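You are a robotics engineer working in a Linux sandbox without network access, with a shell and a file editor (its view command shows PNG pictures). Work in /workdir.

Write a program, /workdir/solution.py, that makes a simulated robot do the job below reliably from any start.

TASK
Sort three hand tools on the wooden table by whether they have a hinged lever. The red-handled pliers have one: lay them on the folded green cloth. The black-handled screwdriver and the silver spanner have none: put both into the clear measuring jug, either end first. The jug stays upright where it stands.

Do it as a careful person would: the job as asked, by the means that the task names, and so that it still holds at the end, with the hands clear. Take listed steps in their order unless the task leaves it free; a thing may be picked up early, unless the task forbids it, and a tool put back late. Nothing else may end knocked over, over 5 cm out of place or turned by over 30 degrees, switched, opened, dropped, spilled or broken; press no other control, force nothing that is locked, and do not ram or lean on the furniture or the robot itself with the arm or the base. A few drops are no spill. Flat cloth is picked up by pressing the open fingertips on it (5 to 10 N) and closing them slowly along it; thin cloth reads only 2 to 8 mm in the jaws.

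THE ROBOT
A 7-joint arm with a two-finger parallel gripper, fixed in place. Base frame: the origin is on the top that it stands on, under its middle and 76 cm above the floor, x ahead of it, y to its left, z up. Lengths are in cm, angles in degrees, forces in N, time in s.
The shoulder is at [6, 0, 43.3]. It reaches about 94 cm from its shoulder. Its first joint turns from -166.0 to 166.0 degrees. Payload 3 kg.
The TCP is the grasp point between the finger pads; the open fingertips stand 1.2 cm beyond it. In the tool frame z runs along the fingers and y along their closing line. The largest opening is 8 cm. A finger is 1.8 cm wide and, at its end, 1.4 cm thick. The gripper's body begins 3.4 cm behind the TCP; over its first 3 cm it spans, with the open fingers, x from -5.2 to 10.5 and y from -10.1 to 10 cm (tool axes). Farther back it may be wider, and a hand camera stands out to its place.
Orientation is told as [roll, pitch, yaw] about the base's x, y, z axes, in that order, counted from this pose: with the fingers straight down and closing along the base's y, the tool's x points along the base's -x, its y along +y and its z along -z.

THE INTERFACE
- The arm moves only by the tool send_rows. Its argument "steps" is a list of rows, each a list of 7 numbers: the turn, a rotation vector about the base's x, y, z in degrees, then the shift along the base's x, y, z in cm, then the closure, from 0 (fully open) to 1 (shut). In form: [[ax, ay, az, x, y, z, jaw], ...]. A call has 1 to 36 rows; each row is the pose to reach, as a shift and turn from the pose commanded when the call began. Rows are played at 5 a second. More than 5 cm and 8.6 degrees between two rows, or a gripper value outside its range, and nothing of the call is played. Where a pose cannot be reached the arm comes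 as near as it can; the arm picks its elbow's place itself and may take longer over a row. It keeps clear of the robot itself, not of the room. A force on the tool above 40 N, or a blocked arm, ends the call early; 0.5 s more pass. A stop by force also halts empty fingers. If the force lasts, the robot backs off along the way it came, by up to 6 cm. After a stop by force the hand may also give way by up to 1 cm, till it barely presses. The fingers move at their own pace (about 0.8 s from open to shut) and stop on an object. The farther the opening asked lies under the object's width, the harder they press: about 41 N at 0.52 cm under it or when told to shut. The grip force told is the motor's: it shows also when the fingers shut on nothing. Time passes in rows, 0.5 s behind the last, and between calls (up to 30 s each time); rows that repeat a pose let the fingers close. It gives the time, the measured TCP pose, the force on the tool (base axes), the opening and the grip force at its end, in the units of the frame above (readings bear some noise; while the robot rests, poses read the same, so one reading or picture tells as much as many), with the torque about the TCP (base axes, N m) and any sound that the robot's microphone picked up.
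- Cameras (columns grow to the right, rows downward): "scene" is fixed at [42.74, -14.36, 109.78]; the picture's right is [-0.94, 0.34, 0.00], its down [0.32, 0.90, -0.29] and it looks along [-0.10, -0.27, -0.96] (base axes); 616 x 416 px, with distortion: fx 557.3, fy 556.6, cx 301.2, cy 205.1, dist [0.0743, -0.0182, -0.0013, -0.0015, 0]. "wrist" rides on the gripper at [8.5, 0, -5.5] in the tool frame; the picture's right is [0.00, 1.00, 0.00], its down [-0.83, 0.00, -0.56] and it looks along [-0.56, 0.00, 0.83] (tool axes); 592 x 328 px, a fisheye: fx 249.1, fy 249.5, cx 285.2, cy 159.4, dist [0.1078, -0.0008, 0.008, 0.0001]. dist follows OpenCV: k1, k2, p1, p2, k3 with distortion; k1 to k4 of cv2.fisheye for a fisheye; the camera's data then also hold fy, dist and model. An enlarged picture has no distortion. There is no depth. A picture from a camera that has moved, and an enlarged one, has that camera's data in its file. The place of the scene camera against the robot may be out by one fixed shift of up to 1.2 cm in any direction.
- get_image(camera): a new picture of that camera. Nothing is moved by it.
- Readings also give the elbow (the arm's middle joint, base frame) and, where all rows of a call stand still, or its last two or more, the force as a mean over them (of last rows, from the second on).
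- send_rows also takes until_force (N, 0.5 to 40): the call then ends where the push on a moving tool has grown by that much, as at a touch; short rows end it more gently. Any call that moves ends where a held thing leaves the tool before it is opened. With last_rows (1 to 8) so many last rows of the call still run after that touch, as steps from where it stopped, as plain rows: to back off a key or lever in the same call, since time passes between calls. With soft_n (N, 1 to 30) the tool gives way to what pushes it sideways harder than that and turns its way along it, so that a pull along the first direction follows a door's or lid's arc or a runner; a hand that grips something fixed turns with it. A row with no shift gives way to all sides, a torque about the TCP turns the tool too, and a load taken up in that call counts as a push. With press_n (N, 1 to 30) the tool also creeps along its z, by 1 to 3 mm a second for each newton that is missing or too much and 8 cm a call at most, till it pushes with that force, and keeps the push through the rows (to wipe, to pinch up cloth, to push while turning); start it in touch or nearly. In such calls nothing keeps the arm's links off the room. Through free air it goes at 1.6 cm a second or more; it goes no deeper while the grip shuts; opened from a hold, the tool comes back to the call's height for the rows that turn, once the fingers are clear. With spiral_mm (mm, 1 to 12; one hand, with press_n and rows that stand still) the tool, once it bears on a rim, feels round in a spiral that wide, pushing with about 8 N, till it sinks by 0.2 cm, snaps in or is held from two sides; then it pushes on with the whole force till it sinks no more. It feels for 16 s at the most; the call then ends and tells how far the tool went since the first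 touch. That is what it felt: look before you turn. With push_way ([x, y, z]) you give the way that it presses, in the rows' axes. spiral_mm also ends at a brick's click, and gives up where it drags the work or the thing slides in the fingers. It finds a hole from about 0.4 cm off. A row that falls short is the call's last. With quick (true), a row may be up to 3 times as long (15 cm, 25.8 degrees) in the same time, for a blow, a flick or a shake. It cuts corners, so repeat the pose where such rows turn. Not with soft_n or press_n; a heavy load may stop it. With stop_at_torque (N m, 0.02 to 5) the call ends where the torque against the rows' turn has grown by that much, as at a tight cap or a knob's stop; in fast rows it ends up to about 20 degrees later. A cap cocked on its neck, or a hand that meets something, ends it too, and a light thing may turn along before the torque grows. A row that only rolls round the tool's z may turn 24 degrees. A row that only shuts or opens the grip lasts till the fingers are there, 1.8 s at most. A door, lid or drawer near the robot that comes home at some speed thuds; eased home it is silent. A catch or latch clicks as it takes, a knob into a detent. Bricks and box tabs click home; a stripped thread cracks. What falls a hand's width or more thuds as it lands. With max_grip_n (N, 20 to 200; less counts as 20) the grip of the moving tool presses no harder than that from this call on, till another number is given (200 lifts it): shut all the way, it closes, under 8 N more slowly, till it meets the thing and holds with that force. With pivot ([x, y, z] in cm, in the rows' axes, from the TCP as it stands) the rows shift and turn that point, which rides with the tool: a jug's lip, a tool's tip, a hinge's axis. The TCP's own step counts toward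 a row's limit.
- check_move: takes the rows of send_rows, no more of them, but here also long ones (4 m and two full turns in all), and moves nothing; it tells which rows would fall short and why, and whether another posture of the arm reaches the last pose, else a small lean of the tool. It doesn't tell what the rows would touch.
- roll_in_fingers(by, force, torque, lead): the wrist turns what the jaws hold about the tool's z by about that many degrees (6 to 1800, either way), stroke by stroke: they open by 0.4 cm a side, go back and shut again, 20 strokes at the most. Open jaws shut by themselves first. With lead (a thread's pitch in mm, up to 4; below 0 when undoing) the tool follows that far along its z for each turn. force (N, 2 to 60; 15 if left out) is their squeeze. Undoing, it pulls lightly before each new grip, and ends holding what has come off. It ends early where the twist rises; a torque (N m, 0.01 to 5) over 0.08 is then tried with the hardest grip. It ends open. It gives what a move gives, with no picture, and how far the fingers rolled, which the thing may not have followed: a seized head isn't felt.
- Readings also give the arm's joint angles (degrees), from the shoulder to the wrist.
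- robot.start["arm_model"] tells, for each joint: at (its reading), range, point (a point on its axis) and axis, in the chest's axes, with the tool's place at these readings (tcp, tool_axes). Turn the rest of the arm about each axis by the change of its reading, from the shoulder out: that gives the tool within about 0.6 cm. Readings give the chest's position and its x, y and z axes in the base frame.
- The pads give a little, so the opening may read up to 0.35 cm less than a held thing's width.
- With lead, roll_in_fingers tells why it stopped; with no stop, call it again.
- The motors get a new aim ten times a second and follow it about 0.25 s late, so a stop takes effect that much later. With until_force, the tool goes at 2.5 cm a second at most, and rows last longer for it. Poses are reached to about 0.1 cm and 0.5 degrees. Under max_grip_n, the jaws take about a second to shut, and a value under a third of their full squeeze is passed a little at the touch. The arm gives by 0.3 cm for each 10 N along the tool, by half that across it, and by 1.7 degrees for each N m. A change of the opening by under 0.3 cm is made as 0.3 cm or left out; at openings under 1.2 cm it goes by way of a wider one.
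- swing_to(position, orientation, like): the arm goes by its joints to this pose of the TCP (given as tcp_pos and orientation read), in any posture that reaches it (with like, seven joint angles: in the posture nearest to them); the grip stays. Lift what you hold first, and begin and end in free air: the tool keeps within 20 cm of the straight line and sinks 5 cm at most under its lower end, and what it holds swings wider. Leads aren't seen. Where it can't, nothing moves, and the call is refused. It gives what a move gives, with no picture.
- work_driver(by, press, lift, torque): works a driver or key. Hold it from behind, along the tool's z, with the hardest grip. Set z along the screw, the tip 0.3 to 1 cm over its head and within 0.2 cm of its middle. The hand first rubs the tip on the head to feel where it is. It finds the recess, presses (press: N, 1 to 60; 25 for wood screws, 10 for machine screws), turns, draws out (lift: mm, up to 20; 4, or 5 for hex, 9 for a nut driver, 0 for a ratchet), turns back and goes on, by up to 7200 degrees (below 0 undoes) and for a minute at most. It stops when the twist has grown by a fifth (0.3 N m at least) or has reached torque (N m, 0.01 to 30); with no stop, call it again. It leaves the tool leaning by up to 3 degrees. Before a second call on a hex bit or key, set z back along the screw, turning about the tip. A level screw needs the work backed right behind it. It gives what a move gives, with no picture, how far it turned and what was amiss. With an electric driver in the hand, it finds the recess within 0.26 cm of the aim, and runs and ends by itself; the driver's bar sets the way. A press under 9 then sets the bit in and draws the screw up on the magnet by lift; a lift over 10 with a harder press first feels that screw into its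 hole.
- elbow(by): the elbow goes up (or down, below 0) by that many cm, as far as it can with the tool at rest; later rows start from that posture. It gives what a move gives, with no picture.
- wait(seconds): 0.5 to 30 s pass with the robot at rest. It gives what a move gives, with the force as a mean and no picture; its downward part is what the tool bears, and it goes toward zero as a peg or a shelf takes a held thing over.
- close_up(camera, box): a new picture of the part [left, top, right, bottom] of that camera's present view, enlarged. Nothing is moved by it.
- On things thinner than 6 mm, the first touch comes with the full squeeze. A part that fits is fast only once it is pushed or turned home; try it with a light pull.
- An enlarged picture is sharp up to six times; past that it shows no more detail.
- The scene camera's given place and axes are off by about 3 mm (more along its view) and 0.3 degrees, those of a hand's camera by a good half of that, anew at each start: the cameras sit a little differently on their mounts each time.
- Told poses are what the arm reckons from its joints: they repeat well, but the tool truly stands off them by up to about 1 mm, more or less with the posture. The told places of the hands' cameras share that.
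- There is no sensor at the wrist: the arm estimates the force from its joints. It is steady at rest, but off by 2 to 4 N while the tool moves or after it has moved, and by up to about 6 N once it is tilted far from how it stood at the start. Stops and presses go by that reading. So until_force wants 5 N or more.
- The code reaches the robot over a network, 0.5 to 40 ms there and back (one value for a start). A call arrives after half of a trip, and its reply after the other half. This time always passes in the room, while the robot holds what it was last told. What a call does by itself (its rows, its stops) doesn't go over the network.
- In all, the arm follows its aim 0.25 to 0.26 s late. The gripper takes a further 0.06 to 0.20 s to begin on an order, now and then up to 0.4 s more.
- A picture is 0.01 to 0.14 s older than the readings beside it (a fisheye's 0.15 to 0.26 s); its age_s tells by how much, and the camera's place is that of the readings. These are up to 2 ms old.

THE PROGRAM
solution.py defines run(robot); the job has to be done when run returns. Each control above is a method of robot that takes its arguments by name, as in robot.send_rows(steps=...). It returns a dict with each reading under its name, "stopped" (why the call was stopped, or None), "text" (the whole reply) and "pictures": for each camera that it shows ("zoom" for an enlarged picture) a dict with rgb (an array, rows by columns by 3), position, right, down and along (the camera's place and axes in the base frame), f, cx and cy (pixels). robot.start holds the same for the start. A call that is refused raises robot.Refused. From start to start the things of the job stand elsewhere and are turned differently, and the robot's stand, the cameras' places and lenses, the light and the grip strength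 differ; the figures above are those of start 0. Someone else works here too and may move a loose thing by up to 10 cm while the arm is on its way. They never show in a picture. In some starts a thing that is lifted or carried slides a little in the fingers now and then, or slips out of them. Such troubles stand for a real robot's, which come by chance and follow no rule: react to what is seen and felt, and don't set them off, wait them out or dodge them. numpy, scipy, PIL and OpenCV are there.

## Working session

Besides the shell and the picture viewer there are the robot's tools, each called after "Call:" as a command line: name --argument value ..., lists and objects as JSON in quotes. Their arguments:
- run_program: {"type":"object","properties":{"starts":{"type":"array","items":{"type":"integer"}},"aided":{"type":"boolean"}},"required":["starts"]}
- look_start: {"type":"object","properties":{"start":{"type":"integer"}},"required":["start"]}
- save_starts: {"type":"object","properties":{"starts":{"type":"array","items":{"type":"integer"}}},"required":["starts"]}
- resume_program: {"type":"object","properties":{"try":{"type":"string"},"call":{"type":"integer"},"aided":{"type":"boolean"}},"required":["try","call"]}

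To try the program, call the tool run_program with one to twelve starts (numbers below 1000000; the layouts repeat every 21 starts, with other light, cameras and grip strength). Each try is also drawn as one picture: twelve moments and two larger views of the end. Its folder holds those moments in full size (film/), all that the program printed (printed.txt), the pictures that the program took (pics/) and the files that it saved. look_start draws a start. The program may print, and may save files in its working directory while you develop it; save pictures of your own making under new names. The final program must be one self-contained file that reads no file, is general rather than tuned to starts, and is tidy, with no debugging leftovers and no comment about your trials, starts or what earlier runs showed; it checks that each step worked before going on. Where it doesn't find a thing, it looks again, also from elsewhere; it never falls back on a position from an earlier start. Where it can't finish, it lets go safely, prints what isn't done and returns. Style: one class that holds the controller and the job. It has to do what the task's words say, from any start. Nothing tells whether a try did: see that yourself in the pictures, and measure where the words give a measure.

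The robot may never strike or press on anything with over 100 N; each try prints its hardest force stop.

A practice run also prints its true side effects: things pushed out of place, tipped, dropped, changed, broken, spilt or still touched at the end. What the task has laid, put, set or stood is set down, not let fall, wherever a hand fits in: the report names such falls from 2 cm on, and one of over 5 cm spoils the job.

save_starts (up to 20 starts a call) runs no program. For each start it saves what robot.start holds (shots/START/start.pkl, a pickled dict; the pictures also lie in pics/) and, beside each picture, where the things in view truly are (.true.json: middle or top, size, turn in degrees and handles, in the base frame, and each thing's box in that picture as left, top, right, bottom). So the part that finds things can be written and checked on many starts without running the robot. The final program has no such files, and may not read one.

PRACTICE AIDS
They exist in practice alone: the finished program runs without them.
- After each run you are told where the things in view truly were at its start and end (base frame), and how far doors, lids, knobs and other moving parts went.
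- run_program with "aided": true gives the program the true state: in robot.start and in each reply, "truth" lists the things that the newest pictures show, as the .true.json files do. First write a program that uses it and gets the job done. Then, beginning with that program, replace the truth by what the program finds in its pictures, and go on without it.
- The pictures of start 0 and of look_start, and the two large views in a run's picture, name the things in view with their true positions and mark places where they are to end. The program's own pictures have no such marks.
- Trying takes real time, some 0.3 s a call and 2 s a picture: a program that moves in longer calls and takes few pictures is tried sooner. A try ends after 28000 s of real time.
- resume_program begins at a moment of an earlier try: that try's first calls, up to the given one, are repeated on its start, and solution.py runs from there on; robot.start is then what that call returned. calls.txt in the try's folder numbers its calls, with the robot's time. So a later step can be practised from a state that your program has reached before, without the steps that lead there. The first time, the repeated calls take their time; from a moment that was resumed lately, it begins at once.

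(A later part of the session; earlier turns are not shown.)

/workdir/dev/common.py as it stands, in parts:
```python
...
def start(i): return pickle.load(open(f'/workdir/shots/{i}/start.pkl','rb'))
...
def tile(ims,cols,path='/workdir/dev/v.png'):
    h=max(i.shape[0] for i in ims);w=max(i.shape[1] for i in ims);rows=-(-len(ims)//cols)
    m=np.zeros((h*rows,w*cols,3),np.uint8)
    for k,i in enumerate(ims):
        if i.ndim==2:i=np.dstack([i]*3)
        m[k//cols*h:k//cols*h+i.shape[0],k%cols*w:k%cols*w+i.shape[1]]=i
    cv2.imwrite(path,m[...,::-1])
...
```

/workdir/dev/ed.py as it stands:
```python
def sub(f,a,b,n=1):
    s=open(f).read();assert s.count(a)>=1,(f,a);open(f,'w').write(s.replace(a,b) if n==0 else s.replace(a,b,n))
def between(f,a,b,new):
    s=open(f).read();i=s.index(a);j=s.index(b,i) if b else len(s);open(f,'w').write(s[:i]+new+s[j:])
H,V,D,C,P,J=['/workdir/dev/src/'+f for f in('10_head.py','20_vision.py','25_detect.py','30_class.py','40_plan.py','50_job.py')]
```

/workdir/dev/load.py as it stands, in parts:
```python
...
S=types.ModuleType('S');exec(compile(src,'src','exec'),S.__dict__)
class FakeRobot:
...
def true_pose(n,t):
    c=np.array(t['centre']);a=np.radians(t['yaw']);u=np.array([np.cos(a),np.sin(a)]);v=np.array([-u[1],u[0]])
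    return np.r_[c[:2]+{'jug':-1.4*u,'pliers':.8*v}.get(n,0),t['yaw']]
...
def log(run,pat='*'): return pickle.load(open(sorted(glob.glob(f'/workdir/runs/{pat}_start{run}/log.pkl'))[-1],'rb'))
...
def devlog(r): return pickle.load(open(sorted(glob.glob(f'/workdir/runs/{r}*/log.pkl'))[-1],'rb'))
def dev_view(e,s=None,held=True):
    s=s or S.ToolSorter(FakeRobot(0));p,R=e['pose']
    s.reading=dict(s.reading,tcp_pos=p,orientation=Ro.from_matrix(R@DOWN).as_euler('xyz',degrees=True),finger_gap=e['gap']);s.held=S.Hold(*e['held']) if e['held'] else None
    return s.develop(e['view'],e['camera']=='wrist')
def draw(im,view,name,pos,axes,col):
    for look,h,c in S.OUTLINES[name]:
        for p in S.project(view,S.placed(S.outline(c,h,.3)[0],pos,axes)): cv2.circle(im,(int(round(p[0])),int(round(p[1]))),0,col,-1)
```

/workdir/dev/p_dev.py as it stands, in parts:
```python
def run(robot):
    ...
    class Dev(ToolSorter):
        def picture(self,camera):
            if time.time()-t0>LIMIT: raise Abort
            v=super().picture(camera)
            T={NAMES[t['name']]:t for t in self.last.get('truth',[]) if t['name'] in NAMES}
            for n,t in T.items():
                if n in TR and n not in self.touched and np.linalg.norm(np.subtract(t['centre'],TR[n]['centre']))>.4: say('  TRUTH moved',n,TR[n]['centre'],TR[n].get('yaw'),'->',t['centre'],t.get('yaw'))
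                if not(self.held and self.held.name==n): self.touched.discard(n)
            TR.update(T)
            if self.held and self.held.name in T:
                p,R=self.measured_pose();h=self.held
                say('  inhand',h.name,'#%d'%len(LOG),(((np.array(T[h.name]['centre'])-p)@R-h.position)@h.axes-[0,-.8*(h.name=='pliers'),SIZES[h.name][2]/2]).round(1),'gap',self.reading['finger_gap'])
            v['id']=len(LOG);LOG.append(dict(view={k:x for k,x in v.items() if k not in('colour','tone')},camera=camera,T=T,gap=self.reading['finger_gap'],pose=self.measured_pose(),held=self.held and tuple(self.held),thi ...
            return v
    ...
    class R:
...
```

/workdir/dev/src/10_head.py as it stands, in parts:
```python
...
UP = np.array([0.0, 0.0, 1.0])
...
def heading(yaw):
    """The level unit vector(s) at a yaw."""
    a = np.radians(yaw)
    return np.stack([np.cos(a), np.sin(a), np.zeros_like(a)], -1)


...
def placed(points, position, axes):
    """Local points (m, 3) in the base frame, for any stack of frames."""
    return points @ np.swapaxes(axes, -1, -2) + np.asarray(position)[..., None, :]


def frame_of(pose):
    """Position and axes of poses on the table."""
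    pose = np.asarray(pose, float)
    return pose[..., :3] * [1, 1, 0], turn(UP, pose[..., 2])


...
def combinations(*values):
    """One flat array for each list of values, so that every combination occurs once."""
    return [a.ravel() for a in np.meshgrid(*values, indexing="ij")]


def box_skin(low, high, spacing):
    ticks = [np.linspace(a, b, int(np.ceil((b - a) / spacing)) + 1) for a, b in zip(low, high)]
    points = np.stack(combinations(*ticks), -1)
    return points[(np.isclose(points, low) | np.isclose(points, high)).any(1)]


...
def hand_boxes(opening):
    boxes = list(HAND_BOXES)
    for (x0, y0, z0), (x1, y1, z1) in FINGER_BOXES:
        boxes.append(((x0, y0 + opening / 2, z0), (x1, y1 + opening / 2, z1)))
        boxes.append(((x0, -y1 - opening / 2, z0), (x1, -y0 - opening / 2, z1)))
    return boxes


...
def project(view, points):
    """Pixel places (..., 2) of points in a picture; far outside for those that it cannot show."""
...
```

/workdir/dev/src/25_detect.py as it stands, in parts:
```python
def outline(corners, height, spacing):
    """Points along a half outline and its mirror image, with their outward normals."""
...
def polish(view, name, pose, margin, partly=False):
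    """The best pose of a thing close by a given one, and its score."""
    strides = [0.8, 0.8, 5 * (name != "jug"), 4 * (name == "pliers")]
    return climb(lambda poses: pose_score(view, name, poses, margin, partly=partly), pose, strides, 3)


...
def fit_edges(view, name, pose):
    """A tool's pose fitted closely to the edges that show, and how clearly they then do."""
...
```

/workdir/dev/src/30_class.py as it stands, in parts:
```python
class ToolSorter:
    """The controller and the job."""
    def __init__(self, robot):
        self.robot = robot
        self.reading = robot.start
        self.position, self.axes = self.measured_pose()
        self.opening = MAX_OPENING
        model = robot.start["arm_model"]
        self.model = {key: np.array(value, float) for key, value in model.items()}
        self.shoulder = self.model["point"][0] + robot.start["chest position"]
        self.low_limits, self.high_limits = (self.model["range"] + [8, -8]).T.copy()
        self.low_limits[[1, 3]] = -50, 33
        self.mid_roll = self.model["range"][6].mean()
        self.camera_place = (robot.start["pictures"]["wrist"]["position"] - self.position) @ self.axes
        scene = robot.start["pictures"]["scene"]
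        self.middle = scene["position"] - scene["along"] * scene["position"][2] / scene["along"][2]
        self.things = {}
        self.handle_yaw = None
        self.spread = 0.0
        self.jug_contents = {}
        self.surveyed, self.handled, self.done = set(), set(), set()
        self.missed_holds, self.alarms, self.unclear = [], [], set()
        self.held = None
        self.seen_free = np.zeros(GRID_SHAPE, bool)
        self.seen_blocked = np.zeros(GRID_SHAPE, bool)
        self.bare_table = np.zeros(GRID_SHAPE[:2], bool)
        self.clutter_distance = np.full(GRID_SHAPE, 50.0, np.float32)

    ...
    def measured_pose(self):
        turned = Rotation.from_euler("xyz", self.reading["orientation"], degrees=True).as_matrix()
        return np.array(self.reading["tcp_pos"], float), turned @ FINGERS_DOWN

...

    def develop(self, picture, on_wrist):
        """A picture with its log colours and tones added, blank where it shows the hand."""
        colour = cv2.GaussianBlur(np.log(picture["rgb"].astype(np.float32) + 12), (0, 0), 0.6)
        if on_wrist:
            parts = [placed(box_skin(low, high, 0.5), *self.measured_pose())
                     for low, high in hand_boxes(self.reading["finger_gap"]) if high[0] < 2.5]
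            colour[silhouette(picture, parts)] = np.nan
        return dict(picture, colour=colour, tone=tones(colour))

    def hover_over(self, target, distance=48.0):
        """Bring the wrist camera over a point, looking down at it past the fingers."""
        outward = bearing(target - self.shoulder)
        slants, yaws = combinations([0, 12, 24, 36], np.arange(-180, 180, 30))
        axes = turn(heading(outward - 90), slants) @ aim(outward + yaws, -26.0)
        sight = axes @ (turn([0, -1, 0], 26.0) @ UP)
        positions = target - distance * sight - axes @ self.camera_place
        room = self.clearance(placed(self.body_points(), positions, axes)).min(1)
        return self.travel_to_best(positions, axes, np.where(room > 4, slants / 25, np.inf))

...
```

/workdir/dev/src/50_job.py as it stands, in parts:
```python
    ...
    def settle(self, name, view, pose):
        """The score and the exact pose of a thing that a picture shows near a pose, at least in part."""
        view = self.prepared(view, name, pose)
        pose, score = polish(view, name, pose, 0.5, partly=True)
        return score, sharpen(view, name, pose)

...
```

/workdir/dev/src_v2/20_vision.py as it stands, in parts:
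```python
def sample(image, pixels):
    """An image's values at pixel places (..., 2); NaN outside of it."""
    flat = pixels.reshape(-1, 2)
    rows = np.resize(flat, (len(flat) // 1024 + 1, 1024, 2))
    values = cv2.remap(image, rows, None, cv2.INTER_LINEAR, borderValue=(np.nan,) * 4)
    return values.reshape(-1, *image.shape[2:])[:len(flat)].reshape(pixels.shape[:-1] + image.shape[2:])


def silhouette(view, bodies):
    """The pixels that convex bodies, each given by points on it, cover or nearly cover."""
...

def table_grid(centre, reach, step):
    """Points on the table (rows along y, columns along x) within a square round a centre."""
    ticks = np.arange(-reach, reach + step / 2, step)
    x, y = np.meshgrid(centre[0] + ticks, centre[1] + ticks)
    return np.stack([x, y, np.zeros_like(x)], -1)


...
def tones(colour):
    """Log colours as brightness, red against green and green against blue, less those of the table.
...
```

```bash
cd /workdir/runs; cut -c1-170 019_start0/dev.txt | sed -n '14,200p'; echo; grep -v "  spot\|survey\|  open" 019_start9/dev.txt | cut -c1-200 | uniq -s 6; echo; grep confirm 019_start13/dev.txt | head -8
```

```text
  110   inhand pliers #18 [ 0.2  0.1 -0.2] gap 4.7
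  110 check_hold -> [0.79 0.   0.   0.  ]
  110   confirm cloth #18 True 0.55 [-0.67  0.89  3.18]
  112   inhand pliers #19 [ 0.2  0.  -0.3] gap 4.7
  116   FOLLOW short stopped in row 14: the force on the tool changed by as much  [ 20.  -20.1   4.3] goal [ 20.  -20.1   3.7] F [-1.3, -0.3, -1.2] ['lay_on_cloth', 'put_
  118   release pliers [ 19.4 -20.1   1.2] z 4.5
  120   open 7.5 gap 7.48 [ 20.  -20.1   4.5] tilt 35 q [-45.  33.  -3. 153. -54.  30.   6.]
  133   spot cloth #20 True 0.58 [-0.18  0.48  3.  ]
  133   spot pliers #20 True 0.91 [-0.33  0.13 -0.2 ]
  133 in_place pliers -> True
  133 plan spanner upright -> 0
  133 plan spanner flat -> (4, np.float64(0.0))
  143   confirm spanner #22 True 0.84 [-0.19  0.02  0.27]
  148   FOLLOW short stopped in row 8: the force on the tool changed by as much a [ 60.  -33.5   1.8] goal [ 59.9 -33.5   1.2] F [-0.6, 0.0, 1.5] ['<genexpr>', 'advance',
  151   open 3.8 gap 3.8 [ 60.  -33.5   1.9] tilt 0 q [-36.  57.   4.  98.  -8.  25. -37.]
  154 PRINT Starting this step afresh: the fingers did not get the spanner.
  154   TRUTH moved spanner [59.8, -33.5, 0.4] 10.0 -> [53.7, -37.1, 0.4] 8.0
  162   spot spanner #24 True 0.83 [-0.35  0.    0.76]
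  169   spot spanner #25 True 0.87 [-0.32  0.09  0.95]
  175 survey spanner -> True
  175 plan spanner upright -> 0
  175 plan spanner flat -> (4, np.float64(0.4))
  186   confirm spanner #28 True 0.83 [-0.3  -0.06  0.18]
  193   open 0.0 gap 1.25 [ 53.7 -37.2   1.4] tilt 18 q [-33.  58.  -2.  94. -15.  43. -31.]
  210   release spanner [  55.  -35. -120.] z 1.4
  212   open 3.8 gap 3.86 [ 54.8 -35.3   1.4] tilt 18 q [-37.  55.  -1. 101.  37.  32.  49.]
  215 lay_on_table -> None
  226   spot spanner #30 True 0.88 [ 0.26 -0.37 -0.39]
  232 survey spanner -> True
  232 plan spanner upright -> (6, np.float64(0.1))
  243   confirm spanner #33 True 0.8 [ 0.46 -0.07 -0.46]
  250   open 0.0 gap 1.8 [ 58.4 -29.3   1.5] tilt 37 q [ -9.  59. -14.  98. -40.  40. -43.]
  256   open 0.0 gap 0.0 [ 57.  -29.1  16.5] tilt 15 q [-26.  32.  -2. 117. -25.  35. -67.]
  256   release spanner [  53.8  -34.7 -119.8] z 16.5
  256 PRINT Starting this step afresh: the spanner slipped out of the fingers.
  265   spot spanner #35 True 0.93 [ 0.25 -0.35 -0.12]
  271 survey spanner -> True
  271 plan spanner upright -> (4, np.float64(0.1))
  281   confirm spanner #38 True 0.81 [ 0.39 -0.01  0.01]
  288   open 0.0 gap 1.8 [ 59.2 -25.    1.5] tilt 37 q [-10.  57.  -8.  99. -46.  43. -38.]
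  300   inhand spanner #39 [-0.5 -0.  -0.6] gap 1.8
  300   confirm jug #39 True 0.64 [-0.13  0.62  0.  ]
  304   inhand spanner #40 [-0.5 -0.1 -0.6] gap 1.8
  312   release spanner [ 52.9 -57.5  -2.7] z 16.6
  314   open 4.7 gap 4.61 [ 51.8 -58.5  16.6] tilt 53 q [ -77.   69.   24.   60.   31.   71. -118.]
  325   spot jug #41 True 0.8 [0.1  0.41 0.  ]
  325   leaning spanner #41 0.31 mid [ 50.6 -60.1   9.1] true [52.0, -60.0, 8.5]
  325 in_place spanner -> True
  325 plan screwdriver upright -> (4, np.float64(0.9))
  337   confirm screwdriver #43 True 0.95 [ 0.15 -0.03  0.44]
  344   open 0.0 gap 3.04 [ 40.6 -36.7   1.6] tilt 31 q [-60.  50.   7. 113.  33.  40.  28.]
  356   inhand screwdriver #44 [-0.2  0.1 -0.2] gap 3.02
  356 check_hold -> [0.79 0.   0.   0.  ]
  356   confirm jug #44 True 0.65 [-0.32  0.05  0.  ]
  360   inhand screwdriver #45 [-0.1  0.  -0.1] gap 3.02
  368   release screwdriver [ 52.8 -58.4  69.3] z 16.4
  370   open 5.7 gap 5.68 [ 53.1 -57.5  16.4] tilt 53 q [-11.  63. -42.  89. -33.  29. 109.]
  377 straighten_arm -> [-31.  23. -22.  95.   9.  64.  54.]
  386   spot jug #46 True 0.77 [0.01 0.27 0.  ]
  386   leaning spanner #46 0.29 mid [ 53.  -54.8   8.8] true [52.0, -60.0, 8.5]
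  386   leaning screwdriver #46 0.33 mid [ 51.6 -60.   10.1] true [54.0, -57.7, 8.6]
  386 in_place screwdriver -> True
  388 end ['pliers', 'screwdriver', 'spanner']

   92 plan pliers flat -> (8, np.float64(0.4))
  104   confirm pliers #17 True 0.95 [0.09 0.07 0.19]
  128   inhand pliers #18 [-0.2  0.1 -0. ] gap 4.76
  128 check_hold -> [0.77 0.   0.   0.  ]
  128   confirm cloth #18 True 0.72 [ 0.07 -0.06 -3.52]
  130   inhand pliers #19 [-0.1  0.  -0. ] gap 4.76
  135   release pliers [ 29.1  -4.6 -61.5] z 3.6
  152 in_place pliers -> True
  152 plan spanner upright -> (4, np.float64(1.9))
  166   confirm spanner #22 True 0.72 [-0.08 -0.05  0.06]
  179   release spanner [78.5 -1.1  4.2] z 13.7
  179 PRINT Starting this step afresh: the spanner slipped out of the fingers.
  196 plan spanner upright -> (2, np.float64(2.3))
  208   confirm spanner #27 True 0.75 [0.04 0.07 0.54]
  218   release spanner [75.9 -1.1  1.5] z 6.2
  218 PRINT Starting this step afresh: the spanner slipped out of the fingers.
  236 plan spanner upright -> (2, np.float64(2.3))
  248   confirm spanner #32 True 0.75 [-0.08  0.1   0.26]
  258   release spanner [75.6 -1.   2.3] z 6.5
  258 PRINT Starting this step afresh: the spanner slipped out of the fingers.
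  276 plan spanner upright -> (2, np.float64(2.4))
  288   confirm spanner #37 True 0.74 [-0.03  0.14  0.05]
  311   inhand spanner #38 [-0.   0.  -0.1] gap 1.85
  311   confirm jug #38 True 0.52 [-0.46 -0.33  0.  ]
  315   inhand spanner #39 [-0.1  0.  -0.1] gap 1.85
  323   release spanner [97.   2.8 31.4] z 16.5
  333 straighten_arm -> [  9.  22. -11.  95.   4.  64. -34.]
  342   leaning spanner #40 0.36 mid [96.3  4.9  8.7] true [94.2, 2.6, 8.4]
  342 in_place spanner -> True
  342 plan screwdriver upright -> (6, np.float64(1.1))
  346   GLIDE failed [  -6.   14.   12.  106.   -4.   60. -178.] to [68.  5. 39.] ['<genexpr>', 'advance', 'take', 'reach'] would fall short: row 20, 21, 22, 23, 24, 25, 26, 27, 28, 29, 30 (row 20: jo
  346 PRINT Starting this step afresh: the arm did not reach the screwdriver.
  346 plan screwdriver upright -> (6, np.float64(3.1))
  350   GLIDE failed [  -6.   14.   12.  106.   -4.   60. -178.] to [68.  5. 39.] ['<genexpr>', 'advance', 'take', 'reach'] would fall short: row 20, 21, 22, 23, 24, 25, 26, 27, 28, 29, 30 (row 20: jo
  350 PRINT Starting this step afresh: the arm did not reach the screwdriver.
  350 plan screwdriver upright -> 0
  350 plan screwdriver flat -> (6, np.float64(0.8))
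  362   confirm screwdriver #44 True 0.87 [ 0.27 -0.07  0.  ]
  383   release screwdriver [ 65.  10. 150.] z 1.3
  388 lay_on_table -> None
  392 straighten_arm -> [ -15.   16.   27.  105.   -8.   61. -137.]
  406 plan screwdriver upright -> (2, np.float64(0.5))
  417   confirm screwdriver #49 True 0.93 [-0.15  0.11  0.74]
  436   inhand screwdriver #50 [ 0.1 -0.1 -0.7] gap 3.05
  436 check_hold -> [0.69 0.   0.   0.  ]
  436   confirm jug #50 True 0.65 [-0.43 -0.05  0.  ]
  439   inhand screwdriver #51 [ 0.1 -0.  -0.7] gap 3.05
  447   release screwdriver [ 96.5   0.5 151.6] z 17.4
  456   GLIDE failed [ 3. 21. -3. 95.  1. 64. 28.] to [72.  0. 39.] ['hover_over', 'travel_to_best', 'reach'] would fall short: row 26, 27, 28, 29, 30 (row 26: joint 7 at its end (1 is at the shoulder
  465   leaning spanner #52 0.31 mid [95.  -0.4  9.3] true [94.3, 2.9, 8.4]
  465   leaning screwdriver #52 0.43 mid [98.   0.8  9.3] true [97.4, 1.4, 8.6]
  465 in_place screwdriver -> True
  466 end ['pliers', 'screwdriver', 'spanner']

  103   confirm pliers #17 True 0.91 [-0.02  0.15  0.31]
  124   confirm cloth #18 True 0.67 [ 0.5  -0.13 -0.82]
  155   confirm spanner #22 False 0.39 [0.22 0.18 0.7 ]
  182   confirm spanner #27 False 0.45 [0.18 0.22 0.83]
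  209   confirm spanner #32 False 0.38 [0.23 0.2  0.58]
  236   confirm spanner #37 False 0.5 [  -2.48   -0.52 -178.44]
  244   confirm spanner #39 False 0.3 [  -2.48   -0.52 -178.44]
  270   confirm spanner #44 False 0.48 [0.25 0.1  0.92]
```

View /workdir/runs/019_start0/film.png

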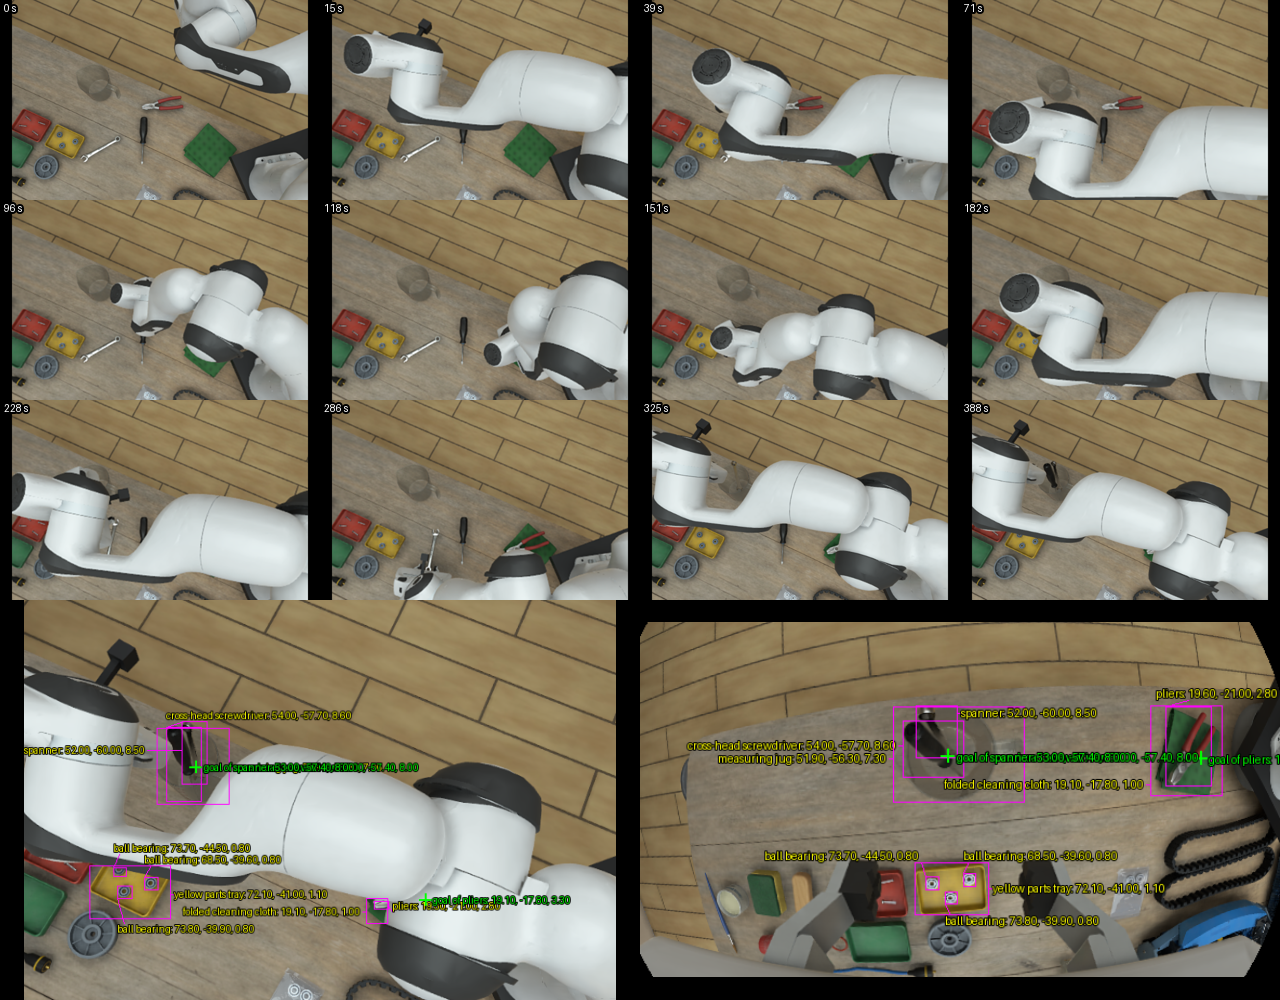

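```bash
cd /workdir/runs; grep -h -A2 "confirm spanner" 019_start9/dev.txt 014_start9/dev.txt 014_start13/dev.txt| grep -v "^--" | cut -c1-170; head -c 600 019_start9/calls.txt; grep -n -B7 -A1 " 17[5-9]\.[0-9]" 019_start9/calls.txt | cut -c1-220 | head -30; ls 019_start9
```

```text
  166   confirm spanner #22 True 0.72 [-0.08 -0.05  0.06]
  173   open 0.0 gap 1.85 [73.1 -7.8  1.5] tilt 31 q [ -12.   64.    4.  102.   -5.  -16. -184.]
  179   open 0.0 gap 0.0 [72.2 -1.6 13.7] tilt 6 q [  -5.   42.    3.  105.   -4.   26. -183.]
  208   confirm spanner #27 True 0.75 [0.04 0.07 0.54]
  215   open 0.0 gap 1.85 [68.2 -1.2  1.5] tilt 31 q [  -4.   60.    3.  113.   -0.  -24. -185.]
  218   open 0.0 gap 0.0 [68.3 -1.3  6.2] tilt 31 q [  -4.   52.    2.  119.   -2.  -22. -183.]
  248   confirm spanner #32 True 0.75 [-0.08  0.1   0.26]
  255   open 0.0 gap 1.85 [68.  -1.3  1.5] tilt 31 q [  -5.   60.    3.  114.   -1.  -25. -186.]
  258   open 0.0 gap 0.0 [68.  -1.3  6.5] tilt 31 q [  -5.   52.    3.  120.   -2.  -22. -184.]
  288   confirm spanner #37 True 0.74 [-0.03  0.14  0.05]
  295   open 0.0 gap 1.85 [67.6 -1.2  1.5] tilt 31 q [  -4.   60.    3.  115.   -1.  -25. -184.]
  311   inhand spanner #38 [-0.   0.  -0.1] gap 1.85
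  477   confirm spanner #55 True 0.69 [-0.03 -0.03 -0.02]
  484   open 0.0 gap 1.85 [73.2 -7.8  1.6] tilt 33 q [ -10.   64.    1.  102.  -12.  -19. -176.]
  503   inhand spanner #56 [-0.1  0.1 -0.5] gap 1.82
  584   confirm spanner #67 True 0.71 [-0.03  0.06 -0.14]
  592   open 0.0 gap 1.82 [64.   2.4  1.6] tilt 33 q [ 44.  70. -43. 119. -29. -27. -95.]
  598 raise_elbow -> None
  658   confirm spanner #76 True 0.82 [ 0.07  0.04 -0.19]
  665   open 0.0 gap 1.85 [69.9  6.8  1.6] tilt 39 q [ 27.  61. -18.  96. -54.  28. -50.]
  670   release spanner [ 73.9  -4.1 -67.1] z 16.1
  694   confirm spanner #81 True 0.78 [0.06 0.15 0.47]
  701   open 0.0 gap 1.82 [74.2  6.1  1.6] tilt 39 q [ 18.  70.  -7.  73. -42.  53. -50.]
  714   inhand spanner #82 [-0.2 -0.  -0.9] gap 1.82
  803   confirm spanner #94 True 0.78 [ 0.16  0.12 -0.62]
  810   open 0.0 gap 1.32 [66.1 27.5  1.3] tilt 0 q [ 24.  61.   1.  91.  -1.  29. -73.]
  822   release spanner [ 65.  20. -90.] z 1.3
  851   confirm spanner #99 True 0.72 [ 0.05  0.09 -0.25]
  858   open 0.0 gap 1.82 [65.1 27.7  1.6] tilt 39 q [ 42.  72. -12.  67. -21.  66. -42.]
  872   inhand spanner #100 [-0.1 -0.  -0.1] gap 1.82
  934   confirm spanner #110 True 0.69 [ 0.06  0.1  -0.58]
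  941   open 0.0 gap 1.29 [71.7  4.3  1.3] tilt 0 q [  6.  60.  -2.  91.   3.  28. -61.]
  952   release spanner [  65.    5. -120.] z 1.3
  980   confirm spanner #115 True 0.74 [-0.    0.15  0.65]
  987   open 0.0 gap 1.85 [69.  11.6  1.6] tilt 39 q [ 24.  76. -10.  60. -15.  76. -34.]
 1000   inhand spanner #116 [-0.1  0.  -0.6] gap 1.82
  346   confirm spanner #39 True 0.59 [-0.03 -0.03 -0.56]
  353   open 0.0 gap 1.82 [58.7 35.1  1.6] tilt 33 q [  10.   64.   16.  108.  -34.  -17. -192.]
  360 raise_elbow -> None
1 1.7 s send_rows
2 1.8 s get_image
3 5.1 s get_image
4 5.8 s check_move
5 8.3 s send_rows
6 8.4 s check_move
7 13.5 s send_rows
8 13.6 s check_move
9 16.3 s send_rows
10 17.3 s wait
11 17.4 s get_image
12 19.6 s send_rows
13 20.7 s wait
14 20.7 s get_image
15 22.6 s send_rows
16 23.7 s wait
17 23.7 s get_image
18 24.9 s check_move
19 27.2 s send_rows
20 27.3 s check_move
21 32.0 s send_rows
22 32.1 s check_move
23 35.0 s send_rows
24 36.0 s wait
25 36.0 s get_image
26 38.1 s send_rows
27 39.1 s wait
28 39.1 s get_image
29 41.1 s send_rows
30 42.1 s wait
31 42.1 s get_image
32 43.3 s check_mov114-114 164.6 s send_rows
115-115 165.6 s wait
116-116 165.7 s get_image
117-117 167.7 s send_rows
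118-118 170.4 s send_rows
119-119 172.8 s send_rows
120-120 174.9 s send_rows
121:121 175.2 s check_move
122:122 177.1 s send_rows
123:123 179.0 s send_rows
124:124 179.0 s get_image
125:125 179.3 s check_move
126-126 182.1 s send_rows
calls.txt
dev.txt
film
film.png
log.pkl
pics
printed.txt
solution.py
```

```bash
cd /workdir/dev; cat > t_fing.py <<'E'
from load import *
ims=[]
for r,i in (('019_start0',33),('019_start9',22),('019_start13',22)):
    e=devlog(r)[i];p,R=e['pose'];g=e['gap']/2;K=6;c=S.project(e['view'],p+R@[0,0,.6]);x0,y0=int(c[0])-110,int(c[1])-38
    im=cv2.resize(e['view']['rgb'][y0:y0+66,x0:x0+220],None,fx=K,fy=K,interpolation=cv2.INTER_CUBIC);im=(255*(im/255.)**.7).astype(np.uint8)
    for sg in(1,-1):
        for q in [(x,sg*(g+y),z) for x in(.9,-.9) for y in(0,.7,1.4) for z in(1.2,-.6)]:
            u=(S.project(e['view'],p+R@q)-[x0,y0]+.5)*K;cv2.circle(im,(int(u[0]),int(u[1])),3,(255,0,0) if q[0]>0 else (0,255,0),-1)
    ims.append(im);print(((e['view']['position']-p)@R).round(2),e['view']['f'],e['gap'])
tile(ims,1)
E
python3 t_fing.py
```

```text
[ 8.6  -0.03 -5.43] 249.1 4.64
[ 8.5   0.03 -5.49] 249.1 4.65
[ 8.44 -0.05 -5.5 ] 249.1 3.76
```

View /workdir/dev/v.png

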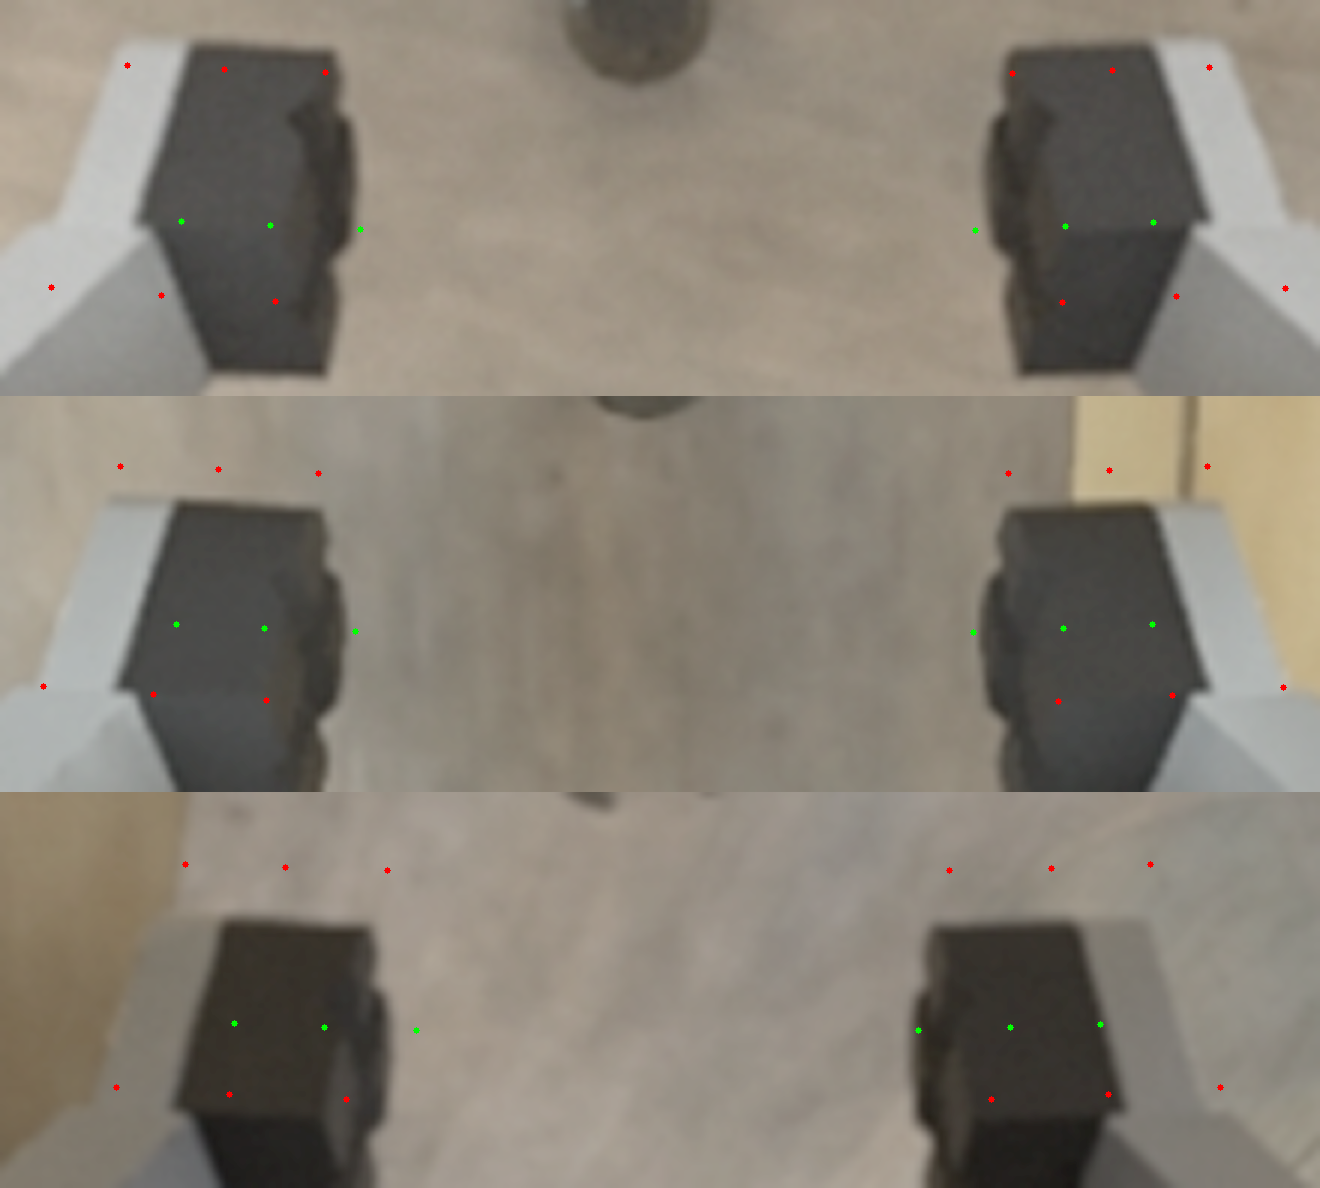

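```bash
cd /workdir/dev; python3 - <<'E'
from ed import *
sub(V,'def table_grid(','''def camera_error(view, position, axes, gap):
    """How far the wrist camera sits off its told place, going by the dark fingertips; None if in doubt."""
    points, normals = outline([(0.85, gap / 2), (1.2, gap / 2), (1.2, gap / 2 + 0.93), (0.4, gap / 2 + 0.93)], 0.75, 0.1)
    shifts = np.stack(combinations(*[np.arange(-0.72, 0.73, 0.03)] * 2), -1) @ [view["right"], view["down"]]
    light = view["colour"].mean(-1)
    inside, outside = (sample(light, project(view, placed((points + way)[:, ::-1], position - shifts, axes)))
                       for way in (0.07 * normals, -0.07 * normals))
    scores = np.tanh(outside - inside).mean(1)
    return shifts[scores.argmax()] @ axes if scores.max() > 0.35 else None


def table_grid(''')
E
cat > t_cal.py <<'E'
from load import *
import warnings,time;warnings.simplefilter('ignore')
np.set_printoptions(suppress=True,precision=2,linewidth=200)
def col(v): return dict(v,colour=cv2.GaussianBlur(np.log(v['rgb'].astype(np.float32)+12),(0,0),.6))
B=np.array([[0,1,0],[-.827,0,-.562]]).T;O=[]
for i in range(40):
    s=S.ToolSorter(FakeRobot(i));e=S.camera_error(col(s.robot.start['pictures']['wrist']),s.position,s.axes,8.);O.append(e@B if e is not None else [np.nan]*2)
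O=np.array(O);print(O.T,np.nanmean(O,0),np.nanstd(O,0))
for r in('019_start0','019_start9','019_start13','010_start19'):
    L=devlog(r);Q=[];T=[]
    for e in L:
        if e['camera']!='wrist' or e['held']: continue
        p,R=e['pose'];c=S.camera_error(col(e['view']),p,R,e['gap'])
        if c is not None: Q.append(c@B)
        for n in S.TOOLS:
            if n in e['T'] and e['stack'][-1]=='take' and np.linalg.norm((e['T'][n]['centre']-p)[:2])<10 and n in e['things']:
                s=S.ToolSorter(FakeRobot(0));v=dev_view(e,s);t=true_pose(n,e['T'][n]);q=s.settle(n,v,np.append(t,0))[1]
                d=(q[:3]-t)*[1,1,0];d=d-e['view']['along']*0;T.append((n[:2],*(-d@np.c_[e['view']['right'],e['view']['down']]).round(2)))
    print(r,len(Q),np.median(Q,0),np.std(Q,0),' '.join(f'{a}({b:.2f},{c:.2f})' for a,b,c in T[:8]))
E
python3 t_cal.py
```

```text
[[-0.15 -0.18 -0.09  0.18   nan -0.12  0.06  0.12  0.45 -0.06 -0.    0.    0.18  0.18  0.3  -0.03  0.27 -0.15  0.09  0.15 -0.21 -0.39  0.15  0.15 -0.06  0.06 -0.18  0.27  0.09  0.21 -0.18  0.3
  -0.03  0.12  0.15  0.09 -0.06  0.12  0.15  0.33]
 [ 0.24  0.21 -0.18 -0.12   nan -0.   -0.3  -0.45  0.12 -0.21 -0.15 -0.06 -0.24 -0.27  0.03 -0.15 -0.03  0.06 -0.09  0.03 -0.21 -0.18 -0.   -0.09 -0.3  -0.06  0.06 -0.09  0.09 -0.18 -0.18 -0.21
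   0.09 -0.15 -0.06  0.03 -0.06 -0.12 -0.09 -0.09]] [ 0.06 -0.09] [0.18 0.14]
019_start0 34 [0.   0.21] [0.06 0.04] pl(0.03,0.28) sp(-0.02,0.15) sp(0.05,0.29) sp(-0.05,0.45) sp(-0.01,0.39) sc(-0.03,0.14)
019_start9 37 [ 0.06 -0.12] [0.12 0.04] pl(0.08,0.07) sp(-0.05,-0.06) sp(0.07,0.03) sp(0.10,-0.06) sp(0.12,-0.02) sc(0.06,-0.22) sc(0.11,-0.16)
019_start13 73 [ 0.09 -0.24] [0.09 0.03] pl(0.16,-0.03) sp(0.20,-0.05) sp(0.41,1.68) sp(0.14,-0.06) sp(0.14,2.08) sp(0.16,-0.06) sp(0.14,2.07) sp(0.51,-0.98)
010_start19 61 [-0.18 -0.09] [0.16 0.04] pl(-0.28,0.05) pl(-0.26,0.04) sp(-0.09,-0.15) sp(-0.07,-0.16) sc(0.00,-0.37) sp(-0.06,-0.14) sp(-0.04,-0.02) sp(-0.04,-0.14)
```

```bash
cd /workdir/dev; python3 - <<'E'
from ed import *
between(V,'def camera_error(','def table_grid(','''def camera_error(view, position, axes, gap):
    """How far the wrist camera sits below its told place, going by the dark fingertips; NaN if in doubt."""
    edge = np.stack(combinations([0.75], np.outer([-1, 1], gap / 2 + np.arange(0.15, 0.8, 0.1)), [1.08]), -1)
    errors = np.arange(-0.7, 0.7, 0.02)
    inside, outside = (sample(view["colour"], project(view, placed(
        edge + way * UP, position - errors[:, None] * view["down"], axes))).mean(-1) for way in (-0.07, 0.07))
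    scores = np.tanh(outside - inside).mean(1)
    return errors[scores.argmax()] if scores.max() > 0.35 else np.nan


''')
between(C,'    def develop(','    def hover_over','''    def develop(self, picture, on_wrist):
        """A picture with its log colours and tones added; the wrist camera's is set right, and blank on the hand."""
        colour = cv2.GaussianBlur(np.log(picture["rgb"].astype(np.float32) + 12), (0, 0), 0.6)
        view = dict(picture, colour=colour)
        if on_wrist:
            hand, gap = self.measured_pose(), self.reading["finger_gap"]
            if not self.held:
                self.camera_errors.append(camera_error(view, *hand, gap))
            view["position"] = view["position"] + view["down"] * np.nanmedian(self.camera_errors)
            colour[silhouette(view, [placed(box_skin(low, high, 0.5), *hand)
                                     for low, high in hand_boxes(gap) if high[0] < 2.5])] = np.nan
        return dict(view, tone=tones(colour))

''')
sub(C,'''        scene = robot.start''','''        self.camera_errors = [0.0]
        scene = robot.start''')
sub('load.py',"    return s.develop(e['view'],e['camera']=='wrist')","    s.camera_errors=[0.]*(3 if e.get('cal') else 1 if s.held else 0);v=s.develop(e['view'],e['camera']=='wrist')\n    return v if np.isfinite(v['position']).all() else dict(v,position=e['view']['position'])")
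sub('p_dev.py',"LOG.append(dict(view=","LOG.append(dict(cal=1,view=")
E
cat > t_v.py <<'E'
from load import *
import warnings;warnings.simplefilter('ignore')
np.set_printoptions(suppress=True,precision=2,linewidth=200)
ims=[];r=sys.argv[1];n=sys.argv[2]
for i in map(int,sys.argv[3].split(',')):
    e=devlog(r)[i];s=S.ToolSorter(FakeRobot(0));v=dev_view(e,s);s.things=dict(e['things'])
    t=np.append(true_pose(n,e['T'][n]),0);print(i,s.camera_errors,'polish',S.polish(v,n,t,.5,True)[0]-t,S.polish(v,n,t,.5,True)[1])
    for a in(0,-1.2,1.2):
        print('   ',*[f'{a} {y} {q-t} {st:.2f} |' for y in(0,180) for q,st in[S.fit_edges(v,n,t+[*a*S.heading(t[2])[:2],y,0])]])
    im=e['view']['rgb'].copy();draw(im,v,n,*S.frame_of(s.settle(n,v,t)[1]),(255,0,0));ims.append(cv2.resize(im[:270,200:380],None,fx=2,fy=2))
tile(ims,len(ims))
E
python3 t_v.py 019_start13 spanner 22,27,37,39
```

```text
22 [np.float64(-0.1999999999999995)] polish [-0.62 -0.5  -0.99  0.  ] 0.40130271739823875
    0 0 [ 0.11 -0.21 -0.18  0.  ] 1.45 | 0 180 [  0.06  -0.52 176.5    0.  ] 1.17 |
    -1.2 0 [ 0.16 -0.19 -0.73  0.  ] 1.46 | -1.2 180 [  0.35  -0.54 179.7    0.  ] 1.15 |
    1.2 0 [1.07 1.09 1.52 0.  ] 1.17 | 1.2 180 [ -0.13  -0.3  174.66   0.  ] 1.09 |
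27 [np.float64(-0.13999999999999946)] polish [-0.84 -1.24 -3.26  0.  ] 0.45701993199495167
    0 0 [ 0.25 -0.33  2.02  0.  ] 0.79 | 0 180 [  0.07  -0.47 177.74   0.  ] 1.08 |
    -1.2 0 [ 0.25 -0.3   2.07  0.  ] 0.79 | -1.2 180 [  0.04  -0.45 176.79   0.  ] 1.09 |
    1.2 0 [1.79 2.31 0.17 0.  ] 1.06 | 1.2 180 [ -0.37  -0.3  172.79   0.  ] 1.06 |
37 [np.float64(-0.1799999999999995)] polish [-0.5  -0.28 -1.12  0.  ] 0.4855684500136024
    0 0 [0.58 0.84 2.1  0.  ] 1.18 | 0 180 [  0.34  -0.41 178.72   0.  ] 1.15 |
    -1.2 0 [0.26 0.28 0.52 0.  ] 1.08 | -1.2 180 [  0.35  -0.44 178.67   0.  ] 1.15 |
    1.2 0 [1.17 1.14 0.41 0.  ] 1.19 | 1.2 180 [ -0.23  -0.08 172.79   0.  ] 1.12 |
39 [np.float64(-0.13999999999999946)] polish [-0.1  -0.32  0.37  0.  ] 0.43670883576075237
    0 0 [ 0.1  -0.12 -0.37  0.  ] 1.40 | 0 180 [  0.68  -0.67 180.82   0.  ] 1.13 |
    -1.2 0 [ 0.12 -0.12 -0.45  0.  ] 1.40 | -1.2 180 [  0.68  -0.67 180.85   0.  ] 1.13 |
    1.2 0 [ 0.12 -0.12 -0.48  0.  ] 1.40 | 1.2 180 [ -0.12  -0.21 174.15   0.  ] 1.11 |
```

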